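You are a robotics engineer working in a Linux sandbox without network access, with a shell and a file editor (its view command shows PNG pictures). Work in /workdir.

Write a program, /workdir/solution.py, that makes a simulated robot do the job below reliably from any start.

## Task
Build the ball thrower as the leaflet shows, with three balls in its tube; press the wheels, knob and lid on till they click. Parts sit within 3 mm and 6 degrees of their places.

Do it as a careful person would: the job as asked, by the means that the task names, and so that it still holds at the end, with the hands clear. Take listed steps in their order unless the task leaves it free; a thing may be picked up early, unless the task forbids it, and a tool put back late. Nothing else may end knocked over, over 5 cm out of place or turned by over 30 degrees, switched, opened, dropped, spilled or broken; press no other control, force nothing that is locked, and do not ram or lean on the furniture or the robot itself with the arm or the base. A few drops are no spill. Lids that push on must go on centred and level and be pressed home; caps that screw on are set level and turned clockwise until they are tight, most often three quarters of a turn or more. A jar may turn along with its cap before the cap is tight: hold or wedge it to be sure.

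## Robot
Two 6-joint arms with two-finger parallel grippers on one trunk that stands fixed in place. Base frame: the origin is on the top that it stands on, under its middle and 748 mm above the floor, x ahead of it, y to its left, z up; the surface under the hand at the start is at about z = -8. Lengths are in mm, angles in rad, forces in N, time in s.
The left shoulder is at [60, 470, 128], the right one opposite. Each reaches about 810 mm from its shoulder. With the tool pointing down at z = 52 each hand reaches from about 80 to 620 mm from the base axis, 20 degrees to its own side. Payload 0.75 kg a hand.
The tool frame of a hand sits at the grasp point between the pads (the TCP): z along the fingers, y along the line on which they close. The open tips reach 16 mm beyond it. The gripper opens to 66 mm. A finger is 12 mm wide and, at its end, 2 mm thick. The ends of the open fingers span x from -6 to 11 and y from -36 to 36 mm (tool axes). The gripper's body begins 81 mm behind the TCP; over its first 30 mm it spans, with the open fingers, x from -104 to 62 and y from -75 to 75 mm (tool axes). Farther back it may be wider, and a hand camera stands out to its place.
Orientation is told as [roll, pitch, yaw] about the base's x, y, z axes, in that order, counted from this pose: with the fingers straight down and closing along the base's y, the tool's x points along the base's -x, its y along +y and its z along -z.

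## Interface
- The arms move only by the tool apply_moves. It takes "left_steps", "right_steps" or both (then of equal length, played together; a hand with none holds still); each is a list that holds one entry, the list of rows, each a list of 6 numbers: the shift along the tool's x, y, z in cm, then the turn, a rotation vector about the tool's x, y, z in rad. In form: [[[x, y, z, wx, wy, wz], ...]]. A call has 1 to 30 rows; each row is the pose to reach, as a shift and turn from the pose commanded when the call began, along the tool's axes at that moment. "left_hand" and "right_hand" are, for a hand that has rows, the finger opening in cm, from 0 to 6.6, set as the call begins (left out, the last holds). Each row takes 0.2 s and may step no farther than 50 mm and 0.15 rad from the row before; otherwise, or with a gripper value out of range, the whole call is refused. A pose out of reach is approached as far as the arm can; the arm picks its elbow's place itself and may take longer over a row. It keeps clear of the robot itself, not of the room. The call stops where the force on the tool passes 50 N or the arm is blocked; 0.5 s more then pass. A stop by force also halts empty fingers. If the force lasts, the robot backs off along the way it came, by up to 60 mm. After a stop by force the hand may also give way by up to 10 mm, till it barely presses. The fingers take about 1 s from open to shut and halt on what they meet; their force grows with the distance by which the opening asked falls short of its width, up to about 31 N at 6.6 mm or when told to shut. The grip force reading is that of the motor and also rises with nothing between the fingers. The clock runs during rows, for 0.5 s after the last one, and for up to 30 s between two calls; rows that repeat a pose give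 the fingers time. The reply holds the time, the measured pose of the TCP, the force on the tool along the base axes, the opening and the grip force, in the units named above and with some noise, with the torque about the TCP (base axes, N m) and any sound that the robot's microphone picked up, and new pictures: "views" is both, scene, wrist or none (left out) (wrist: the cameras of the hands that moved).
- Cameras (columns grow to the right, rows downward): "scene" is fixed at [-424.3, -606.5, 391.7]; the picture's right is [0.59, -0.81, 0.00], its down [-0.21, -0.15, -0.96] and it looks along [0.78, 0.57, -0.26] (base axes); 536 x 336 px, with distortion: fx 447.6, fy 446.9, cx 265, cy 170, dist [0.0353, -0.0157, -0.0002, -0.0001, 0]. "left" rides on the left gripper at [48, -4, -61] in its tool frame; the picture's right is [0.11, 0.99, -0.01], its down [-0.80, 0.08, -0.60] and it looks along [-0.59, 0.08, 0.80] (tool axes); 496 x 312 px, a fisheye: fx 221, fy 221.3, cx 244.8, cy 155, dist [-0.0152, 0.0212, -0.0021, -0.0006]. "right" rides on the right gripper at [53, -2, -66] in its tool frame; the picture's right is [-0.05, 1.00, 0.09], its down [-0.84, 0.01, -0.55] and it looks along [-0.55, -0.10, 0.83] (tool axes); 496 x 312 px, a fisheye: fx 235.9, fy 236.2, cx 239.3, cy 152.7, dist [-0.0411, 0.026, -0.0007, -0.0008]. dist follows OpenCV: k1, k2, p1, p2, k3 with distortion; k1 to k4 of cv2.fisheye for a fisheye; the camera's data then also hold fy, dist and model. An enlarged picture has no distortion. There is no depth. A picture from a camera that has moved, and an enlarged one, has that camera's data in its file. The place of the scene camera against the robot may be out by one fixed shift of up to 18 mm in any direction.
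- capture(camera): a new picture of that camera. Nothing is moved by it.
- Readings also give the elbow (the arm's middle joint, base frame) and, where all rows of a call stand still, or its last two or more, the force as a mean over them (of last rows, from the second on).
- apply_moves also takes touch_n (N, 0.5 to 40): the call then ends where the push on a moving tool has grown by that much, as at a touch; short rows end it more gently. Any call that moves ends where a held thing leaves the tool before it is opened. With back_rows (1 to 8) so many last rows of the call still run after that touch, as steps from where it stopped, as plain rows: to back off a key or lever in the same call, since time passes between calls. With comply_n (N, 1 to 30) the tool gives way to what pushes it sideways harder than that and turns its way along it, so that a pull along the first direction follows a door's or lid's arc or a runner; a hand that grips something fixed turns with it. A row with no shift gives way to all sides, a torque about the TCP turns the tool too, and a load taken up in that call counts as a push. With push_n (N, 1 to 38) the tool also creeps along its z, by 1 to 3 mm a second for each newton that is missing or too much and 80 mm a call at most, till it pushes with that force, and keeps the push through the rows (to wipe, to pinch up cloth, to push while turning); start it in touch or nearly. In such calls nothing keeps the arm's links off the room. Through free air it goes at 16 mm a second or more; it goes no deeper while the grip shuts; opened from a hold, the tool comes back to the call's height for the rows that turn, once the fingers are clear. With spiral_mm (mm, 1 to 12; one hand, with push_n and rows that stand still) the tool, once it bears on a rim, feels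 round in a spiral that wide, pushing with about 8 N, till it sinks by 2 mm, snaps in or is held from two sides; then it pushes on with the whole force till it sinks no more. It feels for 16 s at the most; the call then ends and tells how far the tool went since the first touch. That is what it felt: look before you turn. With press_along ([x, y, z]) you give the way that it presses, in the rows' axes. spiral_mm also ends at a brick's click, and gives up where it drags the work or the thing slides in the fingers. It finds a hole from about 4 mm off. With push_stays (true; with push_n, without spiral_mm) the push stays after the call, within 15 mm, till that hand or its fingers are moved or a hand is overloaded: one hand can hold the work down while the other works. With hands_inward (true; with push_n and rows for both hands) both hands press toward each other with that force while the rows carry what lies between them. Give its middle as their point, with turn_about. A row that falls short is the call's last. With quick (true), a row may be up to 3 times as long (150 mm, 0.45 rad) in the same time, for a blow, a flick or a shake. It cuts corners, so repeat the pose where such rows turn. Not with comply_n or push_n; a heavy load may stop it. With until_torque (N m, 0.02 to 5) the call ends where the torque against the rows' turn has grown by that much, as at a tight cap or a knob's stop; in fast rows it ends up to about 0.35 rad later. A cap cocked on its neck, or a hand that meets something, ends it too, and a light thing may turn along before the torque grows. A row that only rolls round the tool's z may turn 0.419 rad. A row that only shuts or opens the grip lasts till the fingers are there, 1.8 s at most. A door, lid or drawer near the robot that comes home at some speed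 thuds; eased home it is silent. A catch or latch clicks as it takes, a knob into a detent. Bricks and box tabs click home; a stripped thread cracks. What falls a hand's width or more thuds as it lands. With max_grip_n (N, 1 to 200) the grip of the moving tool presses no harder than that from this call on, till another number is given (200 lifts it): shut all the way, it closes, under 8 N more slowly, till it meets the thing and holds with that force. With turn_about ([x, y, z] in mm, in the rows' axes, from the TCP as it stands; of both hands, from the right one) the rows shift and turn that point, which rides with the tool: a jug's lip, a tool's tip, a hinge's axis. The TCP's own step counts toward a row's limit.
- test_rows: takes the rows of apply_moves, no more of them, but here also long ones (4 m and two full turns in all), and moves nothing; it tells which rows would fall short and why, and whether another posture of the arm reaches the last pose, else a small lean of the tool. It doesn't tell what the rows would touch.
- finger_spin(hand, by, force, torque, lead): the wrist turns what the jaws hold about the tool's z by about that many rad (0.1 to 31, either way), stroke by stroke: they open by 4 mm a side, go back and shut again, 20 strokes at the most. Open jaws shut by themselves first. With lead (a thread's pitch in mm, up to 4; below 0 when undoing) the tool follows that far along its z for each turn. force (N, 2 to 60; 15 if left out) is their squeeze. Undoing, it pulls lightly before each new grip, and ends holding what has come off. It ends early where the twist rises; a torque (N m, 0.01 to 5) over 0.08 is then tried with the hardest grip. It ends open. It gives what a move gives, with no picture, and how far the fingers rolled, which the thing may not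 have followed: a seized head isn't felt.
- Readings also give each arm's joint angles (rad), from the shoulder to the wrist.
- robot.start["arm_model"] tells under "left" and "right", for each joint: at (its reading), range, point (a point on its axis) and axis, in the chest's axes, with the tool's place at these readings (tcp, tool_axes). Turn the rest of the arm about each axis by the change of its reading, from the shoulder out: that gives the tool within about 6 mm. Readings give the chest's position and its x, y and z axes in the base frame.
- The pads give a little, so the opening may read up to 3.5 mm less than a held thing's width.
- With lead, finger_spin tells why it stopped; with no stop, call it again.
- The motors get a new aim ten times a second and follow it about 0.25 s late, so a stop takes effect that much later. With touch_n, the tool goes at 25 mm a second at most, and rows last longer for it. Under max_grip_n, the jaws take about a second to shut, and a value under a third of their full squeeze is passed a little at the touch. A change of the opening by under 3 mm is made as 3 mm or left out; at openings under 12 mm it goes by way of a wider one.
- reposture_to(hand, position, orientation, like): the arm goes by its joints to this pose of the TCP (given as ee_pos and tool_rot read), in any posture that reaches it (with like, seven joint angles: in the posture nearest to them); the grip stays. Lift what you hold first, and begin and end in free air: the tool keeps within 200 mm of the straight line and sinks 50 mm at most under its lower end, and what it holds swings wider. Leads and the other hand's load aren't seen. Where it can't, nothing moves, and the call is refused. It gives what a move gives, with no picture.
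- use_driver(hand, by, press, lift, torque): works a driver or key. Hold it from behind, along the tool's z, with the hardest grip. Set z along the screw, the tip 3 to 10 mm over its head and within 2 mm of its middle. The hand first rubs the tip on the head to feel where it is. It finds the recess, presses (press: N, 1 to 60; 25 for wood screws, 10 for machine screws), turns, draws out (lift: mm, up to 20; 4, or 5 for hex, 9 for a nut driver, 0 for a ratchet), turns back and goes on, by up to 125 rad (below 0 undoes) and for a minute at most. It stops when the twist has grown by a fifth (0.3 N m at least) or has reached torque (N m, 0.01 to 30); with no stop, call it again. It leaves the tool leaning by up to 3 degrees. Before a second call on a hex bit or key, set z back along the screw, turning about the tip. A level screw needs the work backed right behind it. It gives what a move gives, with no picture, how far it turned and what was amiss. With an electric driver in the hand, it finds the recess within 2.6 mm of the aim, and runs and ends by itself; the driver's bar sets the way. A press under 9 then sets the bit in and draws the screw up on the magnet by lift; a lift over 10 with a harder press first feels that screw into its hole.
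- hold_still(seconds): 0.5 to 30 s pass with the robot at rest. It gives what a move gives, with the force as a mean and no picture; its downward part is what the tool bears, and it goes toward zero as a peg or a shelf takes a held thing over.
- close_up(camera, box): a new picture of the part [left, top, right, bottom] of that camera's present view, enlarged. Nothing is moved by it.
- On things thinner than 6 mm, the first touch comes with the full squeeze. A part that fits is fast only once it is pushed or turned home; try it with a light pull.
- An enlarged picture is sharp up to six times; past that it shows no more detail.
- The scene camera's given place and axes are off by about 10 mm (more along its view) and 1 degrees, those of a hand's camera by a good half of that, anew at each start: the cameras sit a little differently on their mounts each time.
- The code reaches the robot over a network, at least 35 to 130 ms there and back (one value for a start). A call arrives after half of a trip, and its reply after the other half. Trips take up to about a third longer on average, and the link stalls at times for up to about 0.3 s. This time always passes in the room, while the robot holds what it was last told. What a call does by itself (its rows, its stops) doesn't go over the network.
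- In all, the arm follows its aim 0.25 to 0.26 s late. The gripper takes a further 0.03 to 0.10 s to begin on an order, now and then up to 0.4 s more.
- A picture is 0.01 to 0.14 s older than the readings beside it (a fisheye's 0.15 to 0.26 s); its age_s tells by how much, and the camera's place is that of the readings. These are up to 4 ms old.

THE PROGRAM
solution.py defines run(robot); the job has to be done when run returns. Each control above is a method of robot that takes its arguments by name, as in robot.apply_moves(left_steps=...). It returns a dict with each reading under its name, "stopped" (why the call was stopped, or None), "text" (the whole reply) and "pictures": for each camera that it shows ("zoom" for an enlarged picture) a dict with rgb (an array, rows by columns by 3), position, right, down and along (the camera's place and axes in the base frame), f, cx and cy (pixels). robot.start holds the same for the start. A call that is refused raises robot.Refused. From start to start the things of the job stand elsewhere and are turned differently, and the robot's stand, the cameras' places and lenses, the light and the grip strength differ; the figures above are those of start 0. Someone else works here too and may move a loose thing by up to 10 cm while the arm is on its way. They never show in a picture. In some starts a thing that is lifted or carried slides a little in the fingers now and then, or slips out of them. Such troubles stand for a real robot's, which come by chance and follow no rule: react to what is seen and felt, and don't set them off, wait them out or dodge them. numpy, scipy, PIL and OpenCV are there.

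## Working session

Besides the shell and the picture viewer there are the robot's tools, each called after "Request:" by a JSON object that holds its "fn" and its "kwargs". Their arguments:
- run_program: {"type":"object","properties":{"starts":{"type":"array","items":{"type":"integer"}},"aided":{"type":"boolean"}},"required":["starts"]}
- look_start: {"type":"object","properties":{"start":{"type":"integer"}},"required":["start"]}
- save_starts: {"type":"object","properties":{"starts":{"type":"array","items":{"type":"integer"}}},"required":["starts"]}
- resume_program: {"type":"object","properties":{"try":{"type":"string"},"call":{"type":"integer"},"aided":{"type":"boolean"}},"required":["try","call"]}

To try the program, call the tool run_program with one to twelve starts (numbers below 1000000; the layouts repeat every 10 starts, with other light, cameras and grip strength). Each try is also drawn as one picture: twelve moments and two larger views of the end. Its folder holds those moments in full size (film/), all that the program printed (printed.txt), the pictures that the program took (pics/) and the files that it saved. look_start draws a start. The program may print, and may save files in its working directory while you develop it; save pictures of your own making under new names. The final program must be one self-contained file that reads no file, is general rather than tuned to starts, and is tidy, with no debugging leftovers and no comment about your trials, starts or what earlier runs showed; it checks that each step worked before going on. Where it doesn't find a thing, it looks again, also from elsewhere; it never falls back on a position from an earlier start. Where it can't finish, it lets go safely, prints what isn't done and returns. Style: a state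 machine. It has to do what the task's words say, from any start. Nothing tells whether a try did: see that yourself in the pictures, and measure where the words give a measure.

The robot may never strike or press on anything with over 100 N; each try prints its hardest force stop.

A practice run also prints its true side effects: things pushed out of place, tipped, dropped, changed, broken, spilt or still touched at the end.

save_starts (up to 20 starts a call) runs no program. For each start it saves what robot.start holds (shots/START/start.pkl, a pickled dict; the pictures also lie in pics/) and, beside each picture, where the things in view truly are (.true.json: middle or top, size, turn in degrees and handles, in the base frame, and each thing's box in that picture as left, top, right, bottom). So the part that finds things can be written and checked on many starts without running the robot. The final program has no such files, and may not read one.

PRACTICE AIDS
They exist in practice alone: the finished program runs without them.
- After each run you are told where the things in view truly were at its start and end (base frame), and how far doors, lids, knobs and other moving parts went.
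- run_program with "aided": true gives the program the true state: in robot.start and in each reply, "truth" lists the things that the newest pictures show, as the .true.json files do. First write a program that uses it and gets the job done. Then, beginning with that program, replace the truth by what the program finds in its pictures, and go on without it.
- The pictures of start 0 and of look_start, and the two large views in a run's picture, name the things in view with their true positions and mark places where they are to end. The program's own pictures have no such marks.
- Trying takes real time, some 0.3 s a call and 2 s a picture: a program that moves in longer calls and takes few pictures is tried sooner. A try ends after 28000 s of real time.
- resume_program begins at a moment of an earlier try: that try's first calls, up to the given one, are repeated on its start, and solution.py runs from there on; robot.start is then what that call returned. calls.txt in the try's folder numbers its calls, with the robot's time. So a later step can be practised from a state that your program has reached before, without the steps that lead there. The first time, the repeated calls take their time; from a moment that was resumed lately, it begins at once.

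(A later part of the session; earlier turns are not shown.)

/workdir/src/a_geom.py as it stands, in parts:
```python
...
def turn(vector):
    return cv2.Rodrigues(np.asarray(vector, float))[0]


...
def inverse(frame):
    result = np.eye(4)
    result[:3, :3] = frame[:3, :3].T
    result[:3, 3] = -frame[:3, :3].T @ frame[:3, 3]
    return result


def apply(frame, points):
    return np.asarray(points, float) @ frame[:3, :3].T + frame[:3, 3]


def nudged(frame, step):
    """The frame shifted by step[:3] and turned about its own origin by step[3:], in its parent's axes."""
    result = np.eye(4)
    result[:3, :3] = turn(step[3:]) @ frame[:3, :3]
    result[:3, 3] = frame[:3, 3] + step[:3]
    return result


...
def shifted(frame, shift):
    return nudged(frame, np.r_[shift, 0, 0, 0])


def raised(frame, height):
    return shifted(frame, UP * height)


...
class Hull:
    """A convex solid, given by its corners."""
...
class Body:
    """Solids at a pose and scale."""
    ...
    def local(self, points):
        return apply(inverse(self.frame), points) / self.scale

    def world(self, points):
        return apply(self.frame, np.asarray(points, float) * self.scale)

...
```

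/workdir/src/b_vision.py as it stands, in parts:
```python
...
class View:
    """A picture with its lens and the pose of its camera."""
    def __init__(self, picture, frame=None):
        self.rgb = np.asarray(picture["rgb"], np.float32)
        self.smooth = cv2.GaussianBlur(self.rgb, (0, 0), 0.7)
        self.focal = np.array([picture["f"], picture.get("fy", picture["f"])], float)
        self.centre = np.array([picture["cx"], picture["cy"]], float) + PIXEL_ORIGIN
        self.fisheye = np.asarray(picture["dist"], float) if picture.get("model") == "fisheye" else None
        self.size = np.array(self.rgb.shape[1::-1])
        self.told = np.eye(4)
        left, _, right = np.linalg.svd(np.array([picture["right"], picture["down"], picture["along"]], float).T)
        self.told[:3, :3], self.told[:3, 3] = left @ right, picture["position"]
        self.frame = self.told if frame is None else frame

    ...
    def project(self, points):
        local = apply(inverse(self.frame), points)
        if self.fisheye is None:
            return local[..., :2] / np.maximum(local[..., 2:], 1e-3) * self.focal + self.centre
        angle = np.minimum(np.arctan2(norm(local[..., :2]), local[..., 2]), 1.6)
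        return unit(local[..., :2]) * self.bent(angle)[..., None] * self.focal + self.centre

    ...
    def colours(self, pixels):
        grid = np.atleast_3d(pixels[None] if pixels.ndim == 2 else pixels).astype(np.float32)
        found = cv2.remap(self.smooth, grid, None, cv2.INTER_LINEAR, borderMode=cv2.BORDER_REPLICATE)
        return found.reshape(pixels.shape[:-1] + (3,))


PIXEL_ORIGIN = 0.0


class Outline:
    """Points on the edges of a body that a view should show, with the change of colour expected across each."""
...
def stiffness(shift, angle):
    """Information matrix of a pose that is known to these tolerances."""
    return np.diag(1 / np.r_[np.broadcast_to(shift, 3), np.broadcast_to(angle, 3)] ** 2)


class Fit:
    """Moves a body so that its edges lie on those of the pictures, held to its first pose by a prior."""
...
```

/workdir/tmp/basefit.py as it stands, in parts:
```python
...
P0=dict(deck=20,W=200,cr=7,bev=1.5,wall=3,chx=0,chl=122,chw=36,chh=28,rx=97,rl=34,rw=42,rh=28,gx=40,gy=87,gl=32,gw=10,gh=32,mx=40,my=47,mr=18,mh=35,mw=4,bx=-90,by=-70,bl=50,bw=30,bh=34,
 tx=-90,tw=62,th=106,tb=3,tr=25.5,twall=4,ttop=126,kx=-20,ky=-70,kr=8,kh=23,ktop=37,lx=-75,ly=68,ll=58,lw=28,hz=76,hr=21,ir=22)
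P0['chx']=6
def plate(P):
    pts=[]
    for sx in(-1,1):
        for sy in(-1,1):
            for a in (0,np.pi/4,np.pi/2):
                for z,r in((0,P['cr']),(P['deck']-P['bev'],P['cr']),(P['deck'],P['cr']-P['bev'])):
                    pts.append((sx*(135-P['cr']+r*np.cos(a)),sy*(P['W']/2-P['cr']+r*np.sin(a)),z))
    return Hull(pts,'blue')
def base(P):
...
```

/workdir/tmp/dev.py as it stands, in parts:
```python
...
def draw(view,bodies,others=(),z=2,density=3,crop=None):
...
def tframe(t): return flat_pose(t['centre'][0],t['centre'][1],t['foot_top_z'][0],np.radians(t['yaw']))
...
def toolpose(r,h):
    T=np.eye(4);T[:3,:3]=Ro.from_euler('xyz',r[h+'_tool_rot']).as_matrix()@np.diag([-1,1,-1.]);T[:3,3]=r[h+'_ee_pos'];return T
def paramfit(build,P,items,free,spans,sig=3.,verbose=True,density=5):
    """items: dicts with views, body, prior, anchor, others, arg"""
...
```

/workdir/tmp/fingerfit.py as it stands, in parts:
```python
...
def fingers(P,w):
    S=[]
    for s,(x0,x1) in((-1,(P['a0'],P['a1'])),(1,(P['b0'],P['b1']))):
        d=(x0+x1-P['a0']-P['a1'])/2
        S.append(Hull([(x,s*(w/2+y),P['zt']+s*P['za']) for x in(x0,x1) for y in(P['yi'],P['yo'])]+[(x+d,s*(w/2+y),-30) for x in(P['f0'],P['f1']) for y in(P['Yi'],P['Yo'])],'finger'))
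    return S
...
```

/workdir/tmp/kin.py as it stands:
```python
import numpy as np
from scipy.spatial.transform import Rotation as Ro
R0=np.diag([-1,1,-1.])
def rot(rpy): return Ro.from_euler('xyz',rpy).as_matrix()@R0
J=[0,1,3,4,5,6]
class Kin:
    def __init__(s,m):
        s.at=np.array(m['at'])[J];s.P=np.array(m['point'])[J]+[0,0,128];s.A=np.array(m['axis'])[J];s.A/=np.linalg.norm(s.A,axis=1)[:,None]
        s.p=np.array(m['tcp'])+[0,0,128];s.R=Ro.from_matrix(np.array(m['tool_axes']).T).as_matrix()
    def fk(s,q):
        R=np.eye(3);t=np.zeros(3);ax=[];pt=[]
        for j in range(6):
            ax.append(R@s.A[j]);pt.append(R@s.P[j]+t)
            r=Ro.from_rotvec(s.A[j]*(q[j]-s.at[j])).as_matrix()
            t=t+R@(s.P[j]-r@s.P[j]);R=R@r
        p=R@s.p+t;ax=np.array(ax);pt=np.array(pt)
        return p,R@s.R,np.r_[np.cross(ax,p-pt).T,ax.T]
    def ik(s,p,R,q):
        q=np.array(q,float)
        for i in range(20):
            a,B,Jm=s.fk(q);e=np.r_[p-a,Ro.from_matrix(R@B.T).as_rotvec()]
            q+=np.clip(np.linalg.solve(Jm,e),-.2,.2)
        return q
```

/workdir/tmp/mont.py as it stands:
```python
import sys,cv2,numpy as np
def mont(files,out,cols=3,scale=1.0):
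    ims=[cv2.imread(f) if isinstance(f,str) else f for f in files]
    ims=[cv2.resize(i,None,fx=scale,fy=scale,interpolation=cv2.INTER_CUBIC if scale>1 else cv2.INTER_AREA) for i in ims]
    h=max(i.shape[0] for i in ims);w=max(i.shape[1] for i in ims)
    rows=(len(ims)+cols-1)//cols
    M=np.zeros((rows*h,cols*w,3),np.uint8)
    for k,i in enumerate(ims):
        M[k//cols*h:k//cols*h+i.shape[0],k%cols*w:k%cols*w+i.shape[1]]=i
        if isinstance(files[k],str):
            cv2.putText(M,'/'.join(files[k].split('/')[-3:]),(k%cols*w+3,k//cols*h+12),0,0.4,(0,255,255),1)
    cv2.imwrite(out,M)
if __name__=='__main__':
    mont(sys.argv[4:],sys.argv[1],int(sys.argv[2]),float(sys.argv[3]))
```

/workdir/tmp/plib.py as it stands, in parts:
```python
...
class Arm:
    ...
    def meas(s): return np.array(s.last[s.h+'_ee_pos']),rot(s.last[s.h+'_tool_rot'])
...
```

```bash
cd /workdir; cat > tmp/fingerfit2.py <<'E'
from fingerfit import *
P=pickle.load(open('tmp/F.pkl','rb'))
def coarse(v,b):
    o=Outline(v,b);g=np.arange(-18,19,2.);G=np.array(list(itertools.product(g,g[2:-2],g)))
    px=v.project(b.world(o.local[::2])[None]+G[:,None]);ac=o.across[::2]*np.sign(o.change[::2,:1])
    s=(np.log(v.colours(px+ac*4).max(-1)+15)-np.log(v.colours(px-ac*4).max(-1)+15)).clip(-.7,.7).mean(1)
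    b.frame=shifted(b.frame,G[s.argmax()])
if __name__=='__main__':
  for run in ['006_start1','006_start4','006_start7']:
    LOG,MOV,st=pickle.load(open(f'runs/{run}/log.pkl','rb'))
    for n,r,last in LOG:
        if n[0]=='f':
            h=n[1:-1];v=View(r['pictures'][h]);v.frame=inverse(toolpose(last,h))@v.told;w=last[h+'_grip_width']
            b=Body(fingers(P,w),np.eye(4));coarse(v,b);f=Fit([v],b,stiffness(6,.006),spans=(6,4,3,2,2),anchor=np.eye(4))
            print(run,n,w,round(f.share,2),round(f.scatter,2),gap(b.frame,np.eye(4))*[1,1,1,57,57,57],apply(inverse(b.frame),v.eye),v.eye)
  A=[]
  for s in range(20):
        d=pickle.load(open(f'shots/{s}/start.pkl','rb'))
        for h in('left','right'):
            v=View(d['pictures'][h]);v.frame=inverse(toolpose(d,h))@v.told
            b=Body(fingers(P,66),np.eye(4));coarse(v,b);f=Fit([v],b,stiffness(6,.006),spans=(6,4,3,2,2),anchor=np.eye(4))
            A.append(np.r_[gap(b.frame,np.eye(4))*[1,1,1,57,57,57],apply(inverse(b.frame),v.eye),v.eye,f.share])
  A=np.array(A);print(A.mean(0),A.std(0),A.min(0),A.max(0),sep='\n')
E
python3 tmp/fingerfit2.py
cat > tmp/basefit2.py <<'E'
from basefit import *
from fingerfit2 import coarse,fingers,P as FP
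def roots(w):
    return [Hull([(x,s*(w/2+y),z) for z,xs,ys in((17,(-5,8),(-.5,3.5)),(-30,(-21,18),(3,22)),(-50,(-28,25),(4,24)),(-75,(-25,27),(5,23))) for x in xs for y in ys],'finger') for s in(-1,1)]
SC={0:288/270,1:283/270,4:271.3/270,7:271.7/270}
def load(run):
    LOG,MOV,st=pickle.load(open(f'runs/{run}/log.pkl','rb'));M={}
    for h in('left','right'):
        v=View(st['pictures'][h]);v.frame=inverse(toolpose(st,h))@v.told
        b=Body(fingers(FP,66),np.eye(4));coarse(v,b);Fit([v],b,stiffness(6,.006),spans=(6,4,3,2,2),anchor=np.eye(4));M[h]=inverse(b.frame)@v.frame
    return LOG,MOV,st,M
RUNS=['005_start0','006_start1','006_start4','006_start7']
if __name__=='__main__':
    items=[];S=base(P0)
    LOG,MOV,st,M=load(RUNS[0]);init=pickle.load(open('tmp/init.pkl','rb'))
    for n,r,last in LOG:
        if n[0]=='z':
            h=n[1:-2];v=View(r['pictures']['zoom']);b=Body(S,init[n[1:]],288/270);fg=Body(roots(66),v.frame@inverse(M[h]))
            items.append(dict(views=[v],body=b,prior=stiffness(5,.02),anchor=b.frame,others=[[fg]]))
    del LOG
    P=paramfit(base,P0,items,[k for k in P0 if k not in('W',)],(14,10,8,6,4,3,2,2),density=8)
    pickle.dump(P,open('tmp/B.pkl','wb'))
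    mont([draw(it['views'][0],[it['body']],it['others'][0],z=1,density=6) for it in items[:3]+items[18:21]],'tmp/m.png',3)
E
time python3 tmp/basefit2.py
```

```text
006_start1 fleft0 66.0 0.69 0.13 [ 2.56  5.09  7.71  0.19 -0.29 -0.41] [ 45.17  -4.57 -74.55] [ 48.07   0.44 -66.62]
006_start1 fleft1 45.0 0.71 0.19 [ 2.35  5.11  8.12  0.23 -0.28 -0.32] [ 45.29  -4.72 -74.97] [ 47.98   0.44 -66.64]
006_start1 fleft2 25.0 0.72 0.25 [ 1.86  5.1   8.95  0.15 -0.39 -0.2 ] [ 45.58  -4.8  -76.22] [ 47.94   0.33 -66.96]
006_start1 fleft3 6.0 0.61 0.39 [ 4.94  5.09  1.26 -0.23 -0.4   0.17] [ 42.47  -4.51 -68.34] [ 47.9    0.44 -66.76]
006_start1 fright0 66.0 0.69 0.2 [-5.14 -2.1   7.06  0.12 -0.06 -0.34] [ 56.27   8.58 -70.86] [ 51.26   6.3  -63.73]
006_start1 fright1 45.0 0.69 0.16 [-5.51 -2.24  7.53  0.2  -0.24 -0.3 ] [ 56.35   8.48 -71.46] [ 51.19   6.2  -63.66]
006_start1 fright2 25.0 0.7 0.21 [-6.12 -2.39  8.56  0.2  -0.33 -0.18] [ 56.77   8.34 -72.61] [ 51.09   6.03 -63.69]
006_start1 fright3 6.0 0.62 0.25 [-4.74 -1.76  5.68 -0.2  -0.46  0.02] [ 55.22   8.15 -69.66] [ 51.04   6.17 -63.56]
006_start4 fleft0 66.1 0.69 0.14 [ 3.93  3.8   4.24  0.23  0.27 -0.3 ] [ 44.63  -1.76 -69.03] [ 48.22   2.09 -65.01]
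006_start4 fleft1 44.8 0.69 0.15 [ 3.97  3.75  4.18  0.26  0.13 -0.25] [ 44.42  -1.75 -69.07] [ 48.22   2.12 -65.  ]
006_start4 fleft2 25.1 0.69 0.2 [ 3.1   3.76  6.22  0.23  0.05 -0.14] [ 45.19  -1.92 -71.18] [ 48.22   2.02 -65.  ]
006_start4 fleft3 6.1 0.58 0.42 [ 6.16  3.84 -2.29 -0.3  -0.02  0.19] [ 41.73  -1.86 -62.71] [ 47.92   1.79 -64.98]
006_start4 fright0 66.1 0.68 0.2 [-5.86 -0.46 -3.58  0.44 -0.16 -0.15] [ 49.7    7.64 -60.19] [ 44.03   7.51 -63.57]
006_start4 fright1 44.8 0.68 0.23 [-5.68 -0.45 -3.36  0.41 -0.3  -0.13] [ 49.5    7.71 -60.2 ] [ 44.15   7.57 -63.24]
006_start4 fright2 25.1 0.69 0.28 [-6.79 -0.66 -1.24  0.51 -0.45 -0.19] [ 50.43   7.8  -62.47] [ 44.15   7.54 -63.23]
006_start4 fright3 6.1 0.64 0.45 [-2.62  0.5  -9.58  0.13 -0.51 -0.09] [ 46.28   6.99 -54.09] [ 44.15   7.54 -63.23]
006_start7 fleft0 66.0 0.7 0.16 [-4.94 -1.87 12.89  0.38  0.32 -0.02] [ 56.71  -1.32 -75.22] [ 51.36  -2.71 -62.65]
006_start7 fleft1 45.0 0.71 0.17 [-5.21 -1.8  13.27  0.37  0.08 -0.03] [ 56.7   -1.48 -75.8 ] [ 51.38  -2.81 -62.61]
006_start7 fleft2 24.9 0.69 0.23 [-5.67 -1.82 14.21  0.25  0.05 -0.05] [ 57.13  -1.28 -76.86] [ 51.4   -2.81 -62.71]
006_start7 fleft3 6.0 0.6 0.52 [-2.38 -1.98  7.25  0.33 -0.1  -0.18] [ 53.66  -1.07 -70.05] [ 51.4   -2.81 -62.71]
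006_start7 fright0 66.0 0.68 0.26 [-2.81 -4.77  3.53  0.02  0.11 -0.39] [ 49.63  10.11 -69.87] [ 46.75   5.02 -66.44]
006_start7 fright1 45.0 0.71 0.29 [-2.94 -4.93  3.88  0.11  0.04 -0.42] [ 49.59  10.08 -70.08] [ 46.68   4.92 -66.21]
006_start7 fright2 24.9 0.73 0.3 [-3.61 -5.04  5.37  0.3  -0.06 -0.21] [ 50.13   9.7  -71.55] [ 46.63   4.85 -66.08]
006_start7 fright3 6.0 0.63 0.35 [-0.64 -4.15 -1.47 -0.1  -0.22 -0.03] [ 47.01   9.21 -64.78] [ 46.62   4.92 -66.08]
[  1.1    1.     2.51   0.06   0.06   0.02  48.15  -0.51 -67.1   49.18   0.59 -64.63   0.67]
[6.4  2.97 5.72 0.24 0.31 0.31 7.02 5.73 5.97 3.02 4.06 1.9  0.03]
[-14.91  -4.93 -10.92  -0.61  -0.63  -0.82  33.93 -13.36 -80.6   43.47  -7.21 -68.83   0.58]
[ 14.71   7.86  16.63   0.44   0.78   0.81  65.69  10.14 -55.27  54.51   7.8  -60.98   0.72]
14 med 2.601 in1 0.21
10 med 1.159 in1 0.449
8 med 0.85 in1 0.55
6 med 0.673 in1 0.623
4 med 0.433 in1 0.731
3 med 0.271 in1 0.814
2 med 0.214 in1 0.863
2 med 0.19 in1 0.881
deck=23.78(±0.3), cr=6.14(±0.2), bev=3.32, wall=3.34, chx=10.14, chl=121.32, chw=35.12, chh=30.73(±0.3), rx=101.45, rl=35.19, rw=41.11, rh=31.80(±0.3), gx=40.29, gy=87.51, gl=30.93, gw=8.90, gh=34.06(±0.3), mx=40.33, my=47.33, mr=17.85, mh=40.81(±0.3), mw=3.75, bx=-90.47, by=-70.49, bl=49.18, bw=28.92, bh=33.49(±0.3), tx=-88.46, tw=62.41, th=102.21(±0.3), tb=3.10, tr=25.72, twall=4.42, ttop=119.23(±0.3), kx=-19.98, ky=-68.49, kr=6.86, kh=27.10(±0.3), ktop=38.42(±0.3), lx=-75.32, ly=66.31, ll=60.13, lw=28.23, hz=77.62(±0.3), hr=21.00, ir=22.93
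real	0m14.851s
user	0m25.074s
sys	0m0.340s
```

View /workdir/tmp/m.png

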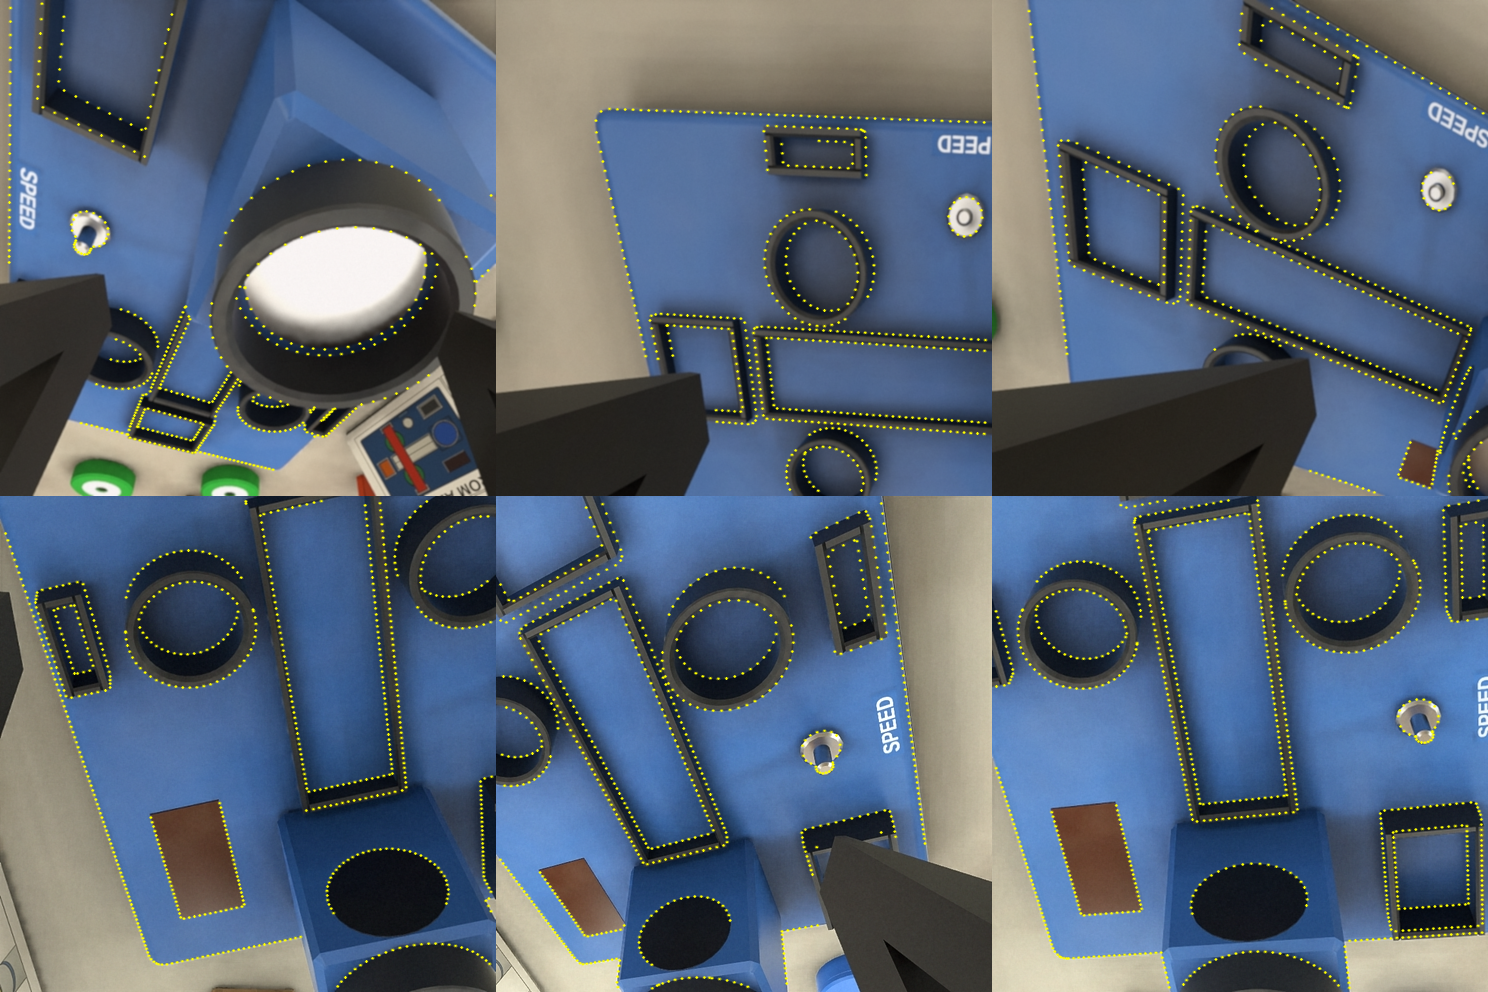

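```bash
cd /workdir; export OMP_NUM_THREADS=1 OPENBLAS_NUM_THREADS=1; sed -i "1i import os\nos.environ['OMP_NUM_THREADS']='1';os.environ['OPENBLAS_NUM_THREADS']='1'" tmp/dev.py
python3 - <<'E'
s=open('tmp/basefit.py').read()
s=s.replace("((0,P['cr']),(P['deck']-P['bev'],P['cr']),(P['deck'],P['cr']-P['bev']))","((P['z0'],P['cr']-P['bev']),(P['z0']+P['bev'],P['cr']),(P['deck']-P['bev'],P['cr']),(P['deck'],P['cr']-P['bev']))").replace("135-P","P['L']/2-P").replace("P0['chx']=6","P0.update(chx=6,z0=0,L=270)")
open('tmp/basefit.py','w').write(s)
E
cat > tmp/basefit3.py <<'E'
from basefit2 import *
import dev
P=pickle.load(open('tmp/B.pkl','rb'))
for k in P: P[k]/=1.006
d=30-P['deck']
for k in 'deck chh rh gh mh bh th ttop kh ktop hz'.split(): P[k]+=d
fix=dict(deck=30,chx=10,gx=40,gy=87,mx=40,my=47,bx=-90,by=-70,kx=-20,ky=-68)
P.update(fix,z0=4,L=270,W=200)
items=[];S=base(P)
LOG,MOV,st,M=load(RUNS[0]);init=pickle.load(open('tmp/init.pkl','rb'))
for n,r,last in LOG:
    if n[0]=='z':
        h=n[1:-2];v=View(r['pictures']['zoom']);b=Body(S,raised(init[n[1:]],-9),288/270);fg=Body(roots(66),v.frame@inverse(M[h]))
        Fit([v],b,stiffness(10,.05),[fg],(20,12,8,5,3))
        items.append(dict(views=[v],body=b,prior=stiffness(5,.02),anchor=b.frame,others=[[fg]],n=n))
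P=paramfit(base,P,items,[k for k in P if k not in fix],(4,3,2,2,2),density=8)
pickle.dump(P,open('tmp/B3.pkl','wb'))
Z={it['n']:it for it in items};S=base(P)
for po in(0,-.5):
  D=[]
  for n,r,last in LOG:
    if 'z'+n in Z:
        h=n[:-2];globals()['PIXEL_ORIGIN']=po;View.__init__.__globals__['PIXEL_ORIGIN']=po
        it=Z['z'+n];vz=View([x for x in LOG if x[0]=='z'+n][0][1]['pictures']['zoom']);bz=Body(S,it['body'].frame,288/270);Fit([vz],bz,stiffness(10,.05),it['others'][0],(3,2))
        v=View(r['pictures'][h],vz.frame);b=Body(S,bz.frame,288/270);Fit([v],b,stiffness(10,.05),it['others'][0],(3,2,2))
        D.append(gap(inverse(v.frame)@b.frame,inverse(v.frame)@bz.frame)*[1,1,1,57,57,57])
  D=np.array(D);print(po,np.median(D[:18],0),D[:18].std(0),np.median(D[18:],0),D[18:].std(0))
E
python3 tmp/basefit3.py
```

```text
4 med 0.311 in1 0.819
3 med 0.182 in1 0.896
2 med 0.166 in1 0.92
2 med 0.158 in1 0.921
2 med 0.155 in1 0.923
W=198.61, cr=6.08(±0.2), bev=3.12, wall=3.19, chl=120.97, chw=35.10, chh=38.06, rx=100.66, rl=35.65, rw=40.99, rh=38.45, gl=30.95, gw=8.99, gh=40.43, mr=17.78, mh=47.19, mw=3.64, bl=49.05, bw=28.88, bh=39.73, tx=-88.06, tw=62.08, th=108.05, tb=3.13, tr=25.61, twall=4.34, ttop=124.97, kr=6.79, kh=33.53(±0.2), ktop=44.58, lx=-75.01, ly=65.93, ll=59.89, lw=28.08, hz=83.67, hr=20.88, ir=22.79, z0=2.39(±0.3), L=268.73
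0 [-0.55 -0.78  0.13  0.14 -0.12 -0.03] [0.21 0.25 0.28 0.07 0.12 0.08] [-0.65 -0.72 -0.28  0.09 -0.14  0.02] [0.15 0.23 0.38 0.13 0.1  0.06]
-0.5 [-0.12 -0.37  0.41  0.04 -0.03 -0.03] [0.18 0.21 0.33 0.08 0.12 0.08] [-0.21 -0.27 -0.26  0.03 -0.06  0.04] [0.16 0.2  0.43 0.13 0.09 0.06]
```

```bash
cd /workdir; python3 - <<'E'
s=open('src/b_vision.py').read()
s=s.replace('''        self.centre = np.array([picture["cx"], picture["cy"]], float) + PIXEL_ORIGIN
''','').replace('''else None
        self.size''','''else None
        self.centre = np.array([picture["cx"], picture["cy"]], float) - (0.0 if self.fisheye is None else 0.5)
        self.size''').replace('PIXEL_ORIGIN = 0.0\n\n\n','')
open('src/b_vision.py','w').write(s)
E
cat > tmp/meas.py <<'E'
from basefit2 import *
S=base(pickle.load(open('tmp/B3.pkl','rb')));OUT={}
for run in RUNS:
    LOG,MOV,st,M=load(run);t=[t for t in st['truth'] if 'base' in t['name']][0];sc=SC[int(run[-1])];D=[];prev={}
    for n,r,last in LOG:
        if n[:4] in('left','righ','slef','srig'):
            h='left' if 'left' in n else 'right';T=toolpose(last,h);v=View(r['pictures'][h]);told=v.told;v.frame=T@M[h]
            b=Body(S,prev.get(h,tframe(t)),sc);fg=Body(roots(66),T)
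            f=Fit([v],b,stiffness(30,.1),[fg],spans=(25,12,8,5,3,2,2) if n[0]!='s' else (8,4,2,2))
            if f.share>.7: prev[h]=b.frame
            D.append(dict(n=n,h=h,T=T,told=told,last=last,Z=inverse(v.frame)@b.frame,share=f.share,count=f.count,info=f.information,cam=v.frame))
    print(run,np.percentile([d['share'] for d in D],[0,5,50,100]))
    OUT[run]=dict(D=D,MOV=MOV,M=M,base=tframe(t),sc=sc,model=st['arm_model'],told={h:inverse(toolpose(st,h))@View(st['pictures'][h]).told for h in M})
pickle.dump(OUT,open('tmp/meas.pkl','wb'))
E
time python3 tmp/meas.py
cat > tmp/steps.py <<'E'
from dev import *
from kin import Kin,J
O=pickle.load(open('tmp/meas.pkl','rb'));np.set_printoptions(precision=1)
for run,h in(('006_start1','left'),('006_start7','right')):
    o=O[run];K=Kin(o['model'][h]);D=[d for d in o['D'] if d['n'].startswith('s'+h)];mv={m[3]['t']:m for m in o['MOV']}
    T0=o['base']@inverse(D[0]['Z'])@inverse(o['M'][h]);g0=gap(T0,D[0]['T'])
    for d in D[:36 if h=='left' else 0]+D[24:36 if h=='right' else 0]:
        m=mv[d['last']['t']];q=np.array(d['last'][h+'_joint angles'])[J];qc=K.ik(m[1],m[2],q);qm=K.ik(d['T'][:3,3],d['T'][:3,:3],q)
        Tt=o['base']@inverse(d['Z'])@inverse(o['M'][h])
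        if d is D[0]: qc0=qc;p0=m[1];print(q)
        print(m[1]-p0,d['T'][:3,3]-m[1],'qc',((qc-qc0)*1e3).round().astype(int),'e',((qm-qc)*1e3).round().astype(int),'true-read',(gap(Tt,d['T'])-g0)*[1,1,1,1e3,1e3,1e3],d['last'][h+'_force'])
E
python3 tmp/steps.py
```

```text
005_start0 [0.25 0.77 0.83 0.9 ]
006_start1 [0.17 0.2  0.76 0.88]
006_start4 [0.74 0.75 0.8  0.89]
006_start7 [0.17 0.21 0.78 0.91]
[ 1.   0.2  1.5 -0.   1.4  0.2]
[0. 0. 0.] [-1.8  1.  -0.9] qc [0 0 0 0 0 0] e [ 5 -5  9 -6 -3  4] true-read [0. 0. 0. 0. 0. 0.] [-1.9, 2.2, -0.7]
[1.5 0.  0. ] [-2.6  0.1 -1. ] qc [-3  3 -4  0  1 -3] e [ 7 -4  9 -4 -4  6] true-read [ 0.4 -0.  -0.7 -2.9  0.5  2.2] [-2.0, 2.5, -0.4]
[3. 0. 0.] [-2.6  0.3 -0.6] qc [-6  5 -7  0  2 -6] e [ 7 -6 10 -3 -6  3] true-read [  7.3  -5.8  -7.1 -24.9  63.6  12.9] [-1.9, 2.1, -1.9]
[4.5 0.  0. ] [-2.9  0.1 -0.8] qc [ -9   8 -11   0   3  -9] e [ 8 -6 11 -3 -6  4] true-read [  9.9  -5.5  -7.4 -22.4  67.2   3.1] [-2.0, 2.8, -0.5]
[6. 0. 0.] [-2.8 -0.2 -1.2] qc [-12  11 -15   0   4 -12] e [ 8 -5 11 -3 -7  4] true-read [ 4.6 -7.9 -4.6 -8.3 35.7 38.9] [-1.4, 2.7, -1.2]
[7.5 0.  0. ] [-2.3  0.8 -0.4] qc [-16  13 -18   0   5 -16] e [ 5 -6  9 -3 -3  3] true-read [  6.2  -3.3  -0.8 -49.3  57.3  -1.1] [-1.8, 2.6, -0.9]
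[6. 0. 0.] [-0.9  0.9 -0.4] qc [-12  11 -15   0   4 -12] e [ 3 -3  6 -5 -2  1] true-read [  3.3  -6.3  -1.4 -25.1  36.7  -4.6] [-1.5, 1.6, -1.1]
[4.5 0.  0. ] [ 0.6  0.9 -0.3] qc [ -9   8 -11   0   3  -9] e [ 0 -1  2 -5  0 -2] true-read [  3.   -6.6  -1.5 -22.2  34.2  -5.3] [-0.7, 1.3, 0.1]
[3. 0. 0.] [ 2.1  0.9 -0.3] qc [-6  5 -7  0  2 -6] e [-3  2 -2 -5  1 -6] true-read [  3.4  -4.1  -1.8 -40.9  38.2  -5.7] [-0.4, -0.1, 0.6]
[1.5 0.  0. ] [ 2.2  0.1 -0.5] qc [-3  3 -4  0  1 -3] e [-2  5 -5 -5  1 -3] true-read [  4.9  -2.4  -2.2 -53.4  48.2  -5.8] [0.8, -2.0, 1.8]
[0. 0. 0.] [ 2.1 -0.1 -1.7] qc [0 0 0 0 0 0] e [-2  7 -4 -4  1 -5] true-read [-0.4  0.   2.1  6.9  7.3  3.6] [1.5, -2.7, 0.8]
[-1.5  0.   0. ] [ 2.  -0.8 -1.9] qc [ 3 -3  4  0 -1  3] e [-1 10 -7 -4  2 -2] true-read [  9.9  -4.8  -8.  -27.2  65.7   1.3] [1.5, -1.1, 0.7]
[-1.5  1.5  0. ] [ 1.  -1.1 -4.1] qc [ 1 -7  9  0 -2  1] e [ 2 14 -6 -5  3  1] true-read [0.1 0.2 0.5 2.  0.1 1.1] [1.4, -2.2, 0.8]
[-1.5  3.   0. ] [ 0.8 -1.8 -6.1] qc [ -1 -11  15   0  -4  -1] e [ 3 19 -6 -4  2  2] true-read [ 0.8  2.9  5.3 -0.  20.1  2.6] [2.2, -3.3, 0.2]
[-1.5  4.5  0. ] [-0.1 -2.2 -6.1] qc [ -3 -15  21   0  -6  -3] e [ 5 19 -5 -4  1  2] true-read [-1.5 -1.7  0.1 12.9 -7.8  9.7] [2.3, -3.6, -0.3]
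[-1.5  6.   0. ] [-0.3 -2.  -5.8] qc [ -5 -20  27   0  -7  -5] e [ 5 18 -5 -4  2  1] true-read [ 0.6  2.1  5.8  2.3 19.7  3.8] [2.1, -3.0, 1.0]
[-1.5  7.5  0. ] [-0.6 -1.8 -6.1] qc [ -7 -24  32   0  -8  -7] e [ 6 16 -1 -4 -2  1] true-read [  3.1   0.7  -2.6 -20.1  14.9   1.5] [1.6, -3.5, 1.1]
[-1.5  9.   0. ] [-0.7 -1.5 -5.6] qc [ -9 -28  38   0 -10  -9] e [ 6 14  0 -4 -1  1] true-read [  1.3   0.1  -2.  -15.8   2.    4.3] [1.6, -2.9, 0.2]
[-1.5  7.5  0. ] [-0.7  0.  -5.6] qc [ -7 -24  32   0  -8  -7] e [ 4 10  5 -4 -2 -1] true-read [ -0.2  -1.   -2.3 -11.2  -5.9   8. ] [1.4, -2.3, -0.5]
[-1.5  6.   0. ] [-0.7  1.5 -5.6] qc [ -5 -20  27   0  -7  -5] e [ 2  6 11 -4 -4 -3] true-read [  1.6   0.2  -0.8 -12.1   4.1  -0.2] [-0.3, -0.2, -0.2]
[-1.5  4.5  0. ] [-0.1  1.7 -4. ] qc [ -3 -15  21   0  -6  -3] e [ 0  2 11 -3 -5 -1] true-read [  2.2   0.4  -2.2 -17.6  15.9  -0.1] [-0.7, 1.7, -1.2]
[-1.5  3.   0. ] [ 0.5  1.7 -1.7] qc [ -1 -11  15   0  -4  -1] e [-1 -1  7 -5 -3 -1] true-read [ 3.3 -3.6  1.9  2.7 33.  10.3] [-0.9, 1.3, -1.0]
[-1.5  1.5  0. ] [ 0.6  1.9 -0.5] qc [ 1 -7  9  0 -2  1] e [-2 -5  8 -3 -5 -3] true-read [ 7.5 -9.  -0.9 -6.1 58.6 46.3] [-1.8, 2.9, -0.9]
[-1.5  0.   0. ] [-0.4  2.2 -0.4] qc [ 3 -3  4  0 -1  3] e [ 0 -8 12 -3 -5 -1] true-read [ 2.6 -3.9  1.6  8.6 21.4  9.3] [-1.9, 3.4, -1.6]
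[-1.5  0.   1.5] [-0.4  2.3 -0.3] qc [ 3 -3 -1  0  4  3] e [ 0 -8 12 -3 -5 -1] true-read [ 12.2  -5.4  -0.9 -35.  100.6   0.4] [-2.0, 3.1, -1.0]
[-1.5  0.   3. ] [-0.3  2.1 -0.4] qc [ 3 -4 -5  0  9  3] e [ 0 -6  9 -5 -2  0] true-read [ 10.4  -5.6  -3.1 -34.1  86.9   5. ] [-1.7, 2.2, -1.4]
[-1.5  0.   4.5] [-0.2  2.  -0.4] qc [ 3 -4 -9  0 13  3] e [ 0 -5  8 -5 -2  0] true-read [  9.5  -8.1  -0.9 -16.2  79.    2.3] [-0.9, 2.1, -1.1]
[-1.5  0.   6. ] [-0.2  1.9 -0.4] qc [  3  -5 -13   0  18   3] e [ 0 -5  8 -5 -2  0] true-read [  3.9  -4.8  -2.  -40.6  32.9  -4. ] [-1.4, 3.4, -0.7]
[-1.5  0.   7.5] [-0.2  1.7 -0.8] qc [  3  -6 -18   0  23   3] e [ 1 -4  8 -5 -3  0] true-read [  3.6  -4.3  -3.4 -42.6  23.8  -5.3] [-1.3, 2.4, -0.3]
[-1.5  0.   9. ] [-0.5  2.2 -2.1] qc [  3  -6 -22   0  28   3] e [ 1 -4 13 -5 -5  0] true-read [  3.6  -3.1  -4.6 -49.1  16.8  -7.6] [-0.7, 1.7, -1.2]
[-1.5  0.   7.5] [-0.5  2.2 -0.6] qc [  3  -6 -18   0  23   3] e [ 1 -5  8 -5  0  0] true-read [  2.2  -4.4  -3.7 -41.6  11.7  -5.9] [-0.8, 1.0, -0.6]
[-1.5  0.   6. ] [-0.5  1.5  0.9] qc [  3  -5 -13   0  18   3] e [ 2 -5  3 -6  3  2] true-read [  4.   -4.7  -2.5 -41.5  37.1  -1.3] [-0.2, 1.9, -0.6]
[-1.5  0.   4.5] [0.1 0.4 2.6] qc [ 3 -4 -9  0 13  3] e [ 2 -5 -2 -5  3  1] true-read [  5.2  -6.8   0.1 -28.   48.2  -0.9] [-0.8, 0.9, 0.6]
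[-1.5  0.   3. ] [ 0.5 -0.1  3.7] qc [ 3 -4 -5  0  9  3] e [ 2 -5 -6 -6  4  2] true-read [  2.4  -3.9  -4.3 -43.6   8.8  -6.4] [-0.5, -0.5, 0.8]
[-1.5  0.   1.5] [ 0.8 -0.4  4. ] qc [ 3 -3 -1  0  4  3] e [ 1 -5 -6 -4  2  0] true-read [  4.4  -4.4  -1.7 -41.4  40.7  -1.9] [0.1, 0.2, 1.0]
[-1.5  0.   0. ] [ 0.9 -0.5  4.8] qc [ 3 -3  4  0 -1  3] e [ 1 -5 -9 -4  5  0] true-read [  5.   -5.   -2.2 -35.8  35.4  -4.5] [-0.4, -0.5, 1.1]
[  -3.5 -144.     1.5] [-0.2  2.4 -8.3] qc [ 116  335 -512    0  178  116] e [ 4 20 -5 -5 -1  8] true-read [-0.   0.1 -0.1 -0.3 -0.2 -1.8] [1.6, 4.1, 0.8]
[  -3.5 -144.     3. ] [-0.5  1.8 -9.7] qc [ 116  335 -518    0  183  116] e [ 5 20  0 -6 -2  8] true-read [-0.1 -0.2 -0.5  1.6 -0.3 -1.3] [0.1, 2.2, -0.6]
[  -3.5 -144.     4.5] [ -0.9   1.  -10.2] qc [ 116  335 -523    0  188  116] e [ 5 15  8 -6 -7  7] true-read [ 0.3  0.2 -0.1  1.9  0.3 -2.4] [0.4, 1.5, -1.5]
[  -3.5 -144.     6. ] [-0.9  0.3 -9.7] qc [ 116  336 -529    0  193  116] e [ 3 16  6 -3 -2  6] true-read [-0.   0.3  0.1 -0.3 -1.4 -1.5] [-1.5, 0.0, -1.4]
[  -3.5 -144.     7.5] [ -1.1   0.  -11.1] qc [ 116  336 -535    0  199  116] e [ 4 15 12 -5 -5  6] true-read [ 0.1  0.1  0.1  1.1  0.9 -2. ] [-0.4, -0.3, -1.6]
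[  -3.5 -144.     9. ] [ -1.2   0.  -10.9] qc [ 116  337 -541    0  204  116] e [ 4 15 12 -5 -5  6] true-read [ 0.2 -0.4 -0.7  2.  -0.5 -0.7] [0.4, 0.5, -1.5]
[  -3.5 -144.     7.5] [-1.   0.1 -9.2] qc [ 116  336 -535    0  199  116] e [ 4 16  4 -5  2  5] true-read [ 0.2 -0.1 -0.2  0.9  1.1 -2.4] [1.0, 0.4, -1.2]
[  -3.5 -144.     6. ] [-0.8  0.1 -7.7] qc [ 116  336 -529    0  193  116] e [ 3 15  0 -3  5  5] true-read [ 0.2  0.2  0.  -1.6  0.2 -2.6] [0.6, 1.0, -0.5]
[  -3.5 -144.     4.5] [ 0.   0.7 -6.2] qc [ 116  335 -523    0  188  116] e [ 2 16 -6 -5  7  4] true-read [-0.1 -0.3 -0.9  2.9 -1.7 -0.8] [2.1, 4.4, 1.1]
[  -3.5 -144.     3. ] [ 0.3  1.4 -5.6] qc [ 116  335 -518    0  183  116] e [  3  17 -10  -5   6   4] true-read [-0.1 -0.  -0.1  1.9 -0.4 -1.6] [2.2, 5.0, 1.0]
[  -3.5 -144.     1.5] [ 0.1  1.2 -7. ] qc [ 116  335 -512    0  178  116] e [ 3 17 -4 -5  2  4] true-read [-0.2  0.1 -0.4  0.4 -1.7 -2.7] [2.1, 3.9, 0.6]
[  -3.5 -144.     0. ] [ 0.2  1.4 -7.2] qc [ 116  334 -507    0  173  116] e [ 3 17 -4 -5  0  4] true-read [-0.1  0.2 -0.  -0.1 -0.6 -3. ] [2.8, 4.5, 2.0]
real	0m40.573s
user	0m39.276s
sys	0m0.426s
```

```bash
cd /workdir; cat > tmp/calib.py <<'E'
from dev import *
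from kin import Kin,J
O=pickle.load(open('tmp/meas.pkl','rb'));np.set_printoptions(precision=1)
def fk(K,q):
    T=np.eye(4);ax=[];pt=[]
    for j in range(6):
        ax.append(T[:3,:3]@K.A[j]);pt.append(apply(T,K.P[j]));r=turn(K.A[j]*(q[j]-K.at[j]));S=np.eye(4);S[:3,:3]=r;S[:3,3]=K.P[j]-r@K.P[j];T=T@S
    E=np.eye(4);E[:3,:3]=K.R;E[:3,3]=K.p
    return T@E,np.array(ax),np.array(pt)
def grav(K,q):
    T,ax,pt=fk(K,q);ms=[(0.8,pt[1]+.7*(pt[2]-pt[1]),1),(.32,pt[2]+.35*(pt[4]-pt[2]),2),(.41,pt[2]+.84*(pt[4]-pt[2]),3),(.115,apply(T,[0,0,-153]),4),(.6,apply(T,[-8,0,-85]),5)]
    return np.array([sum(np.cross(c-pt[j],[0,0,-9.81*m])@ax[j] for m,c,l in ms if l>=j) for j in range(6)])/1000
for run,o in O.items():
  for h in('left','right'):
    K=Kin(o['model'][h]);D=[d for d in o['D'] if d['h']==h and d['n'][0]!='s' and d['share']>.7 and d['count']>120]
    if len(D)<10: continue
    for d in D:
        d['q']=K.ik(d['T'][:3,3],d['T'][:3,:3],np.array(d['last'][h+'_joint angles'])[J]);d['g']=grav(K,d['q'])
    for name,use in(('off',(1,0,0,0)),('off+flex',(1,1,0,0)),('off+flex+lash',(1,1,1,0)),('all',(1,1,1,1))):
        sd=np.r_[[.03]*6,np.array([1e-6,.01,.015,.05,.05,.05])*use[1]+1e-9,np.array([1e-6,1e-6,1e-6,.01,.01,.01])*use[2]+1e-9,[1.5]*3,[.008]*3,np.array([.3,.3,.3,1e-4,1e-4,.005])+use[3]*np.array([3,3,3,.01,.01,0]),.002]
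        def res(x,raw=False):
            p=x*sd;R=[]
            for d in D:
                T=fk(K,d['q']+p[:6]+p[6:12]*d['g']+p[12:18]*np.tanh(d['g']/.05))[0]@nudged(o['M'][h],p[18:24]);Z=d['Z'].copy();Z[:3,3]*=1+p[30]
                R.append(gap(T@Z,nudged(o['base'],p[24:30])))
            R=np.array(R)
            return R*[1,1,1,1e3,1e3,1e3] if raw else np.r_[(R/[.5,.5,.5,.003,.003,.002]).ravel(),x]
        s=least_squares(res,np.zeros(31),loss='soft_l1',f_scale=2,max_nfev=8);p=s.x*sd
        print(run,h,len(D),name,res(s.x,1).std(0))
        if name in('off+flex+lash',):print('     off',p[:6]*1e3,'flex',p[7:12]*1e3,'lash',p[15:18]*1e3,'cam',p[18:24]*[1,1,1,1e3,1e3,1e3],'base',p[24:27])
E
time python3 tmp/calib.py
```

```text
005_start0 left 36 off [0.4 0.4 0.5 2.2 2.1 1.6]
005_start0 left 36 off+flex [0.4 0.4 0.4 2.4 1.8 1.6]
005_start0 left 36 off+flex+lash [0.4 0.4 0.4 2.4 1.8 1.6]
     off [-24.1 -12.8   1.9  50.6  12.1 -15.3] flex [0.8 0.5 0.5 2.9 2.9] lash [ 0.1 -0.2  2.2] cam [0.7 0.7 1.2 1.3 3.2 0.2] base [ 0.  -0.   0.2]
005_start0 left 36 all [0.4 0.3 0.3 1.7 1.6 1.4]
005_start0 right 35 off [0.6 0.5 0.6 3.4 2.  1.8]
005_start0 right 35 off+flex [1.2 1.2 1.4 6.9 4.3 3.5]
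005_start0 right 35 off+flex+lash [1.3 1.1 1.4 6.6 4.4 3.5]
     off [  1.9   3.1   1.9 -57.6   5.6   0.5] flex [-0.   1.1 -0.5 -3.1 -0.2] lash [ 0.7 -0.3 -0.1] cam [-0.1  0.1 -0.   1.6 -0.1 -0.1] base [-0. -0. -0.]
005_start0 right 35 all [1.  0.9 1.  5.4 3.6 3.1]
006_start1 left 21 off [0.7 0.7 0.6 2.6 3.1 2. ]
006_start1 left 21 off+flex [0.6 0.6 0.6 2.6 3.4 2. ]
006_start1 left 21 off+flex+lash [0.6 0.6 0.7 2.6 3.5 2.2]
     off [ 25.6   9.8  -1.7 -74.6  -0.5  32.8] flex [ -0.4  -0.2 -16.8  -5.1  -1.5] lash [ 1.9  0.8 -1.2] cam [-0.6 -0.9  1.  -0.5  3.  -1.1] base [0.  0.1 0. ]
006_start1 left 21 all [0.5 0.4 0.5 2.2 2.2 1.8]
006_start1 right 22 off [0.5 0.5 0.4 3.1 4.2 2. ]
006_start1 right 22 off+flex [0.6 0.9 0.2 3.5 4.  2.1]
006_start1 right 22 off+flex+lash [0.7 1.1 0.6 3.6 3.9 2. ]
     off [-27.4  10.3   3.1  50.8  25.2 -39.8] flex [-0.8 -1.6 -0.8 -2.8 -2. ] lash [-0.3 -0.4 -1.6] cam [ 0.5 -0.6 -0.1  4.4 -2.8 -1.7] base [-0.1  0.   0. ]
006_start1 right 22 all [0.5 0.5 1.  3.2 4.  2.1]
006_start4 left 20 off [0.3 0.5 0.7 2.7 2.4 1.5]
006_start4 left 20 off+flex [0.3 0.5 0.6 2.1 2.4 1.6]
006_start4 left 20 off+flex+lash [0.3 0.5 0.6 2.2 2.3 1.5]
     off [ 16.    2.7 -23.  -38.6 -11.9  -8.6] flex [  0.2   7.2 -26.1 -25.1  -4.8] lash [ 2.4  1.5 -3.9] cam [ 1.2 -0.9  0.8 -1.3  0.6  1.6] base [-0.   0.1  0. ]
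006_start4 left 20 all [0.3 0.4 0.5 1.8 1.5 1.1]
006_start4 right 22 off [0.6 0.6 1.5 3.4 4.6 1.1]
006_start4 right 22 off+flex [0.9 1.  1.3 5.4 4.  2. ]
006_start4 right 22 off+flex+lash [1.  1.  1.4 5.5 4.1 2. ]
     off [ -6.1  18.1  -1.4 -30.   31.9 -29.7] flex [-0.8 -0.9 -9.4  0.7 -0.9] lash [-0.3  0.2 -0.7] cam [-0.3 -0.3  0.   0.6  1.4 -1.7] base [-0. -0. -0.]
006_start4 right 22 all [0.9 0.9 1.3 4.8 4.  2.1]
006_start7 left 21 off [1.  1.1 1.9 1.5 2.8 1.4]
006_start7 left 21 off+flex [1.7 1.  1.6 3.8 8.2 2. ]
006_start7 left 21 off+flex+lash [1.3 1.3 1.3 3.3 3.5 1.7]
     off [  9.7 -10.4   4.4  -5.2 -41.9  79.1] flex [ 1.3  1.2 25.5 -4.2  0.7] lash [-0.1 -1.   0.5] cam [ 0.3 -0.7  0.3  2.8  0.3 -4.6] base [0. 0. 0.]
006_start7 left 21 all [1.1 1.1 1.1 3.2 3.2 2.1]
006_start7 right 22 off [0.7 1.  0.9 5.  4.7 2. ]
006_start7 right 22 off+flex [0.7 0.9 1.  4.9 4.7 2. ]
006_start7 right 22 off+flex+lash [0.6 0.9 0.9 4.8 4.6 1.9]
     off [-12.3   3.3  -4.4  33.5  18.1 -30.5] flex [ 0.  -2.   8.2 -2.7  0.3] lash [-1.4  0.7  0.2] cam [ 0.3 -0.4  0.1  4.   1.  -1.5] base [-0.  0.  0.]
006_start7 right 22 all [0.5 0.9 1.  4.7 4.6 1.9]
real	0m29.879s
user	0m29.243s
sys	0m0.093s
```

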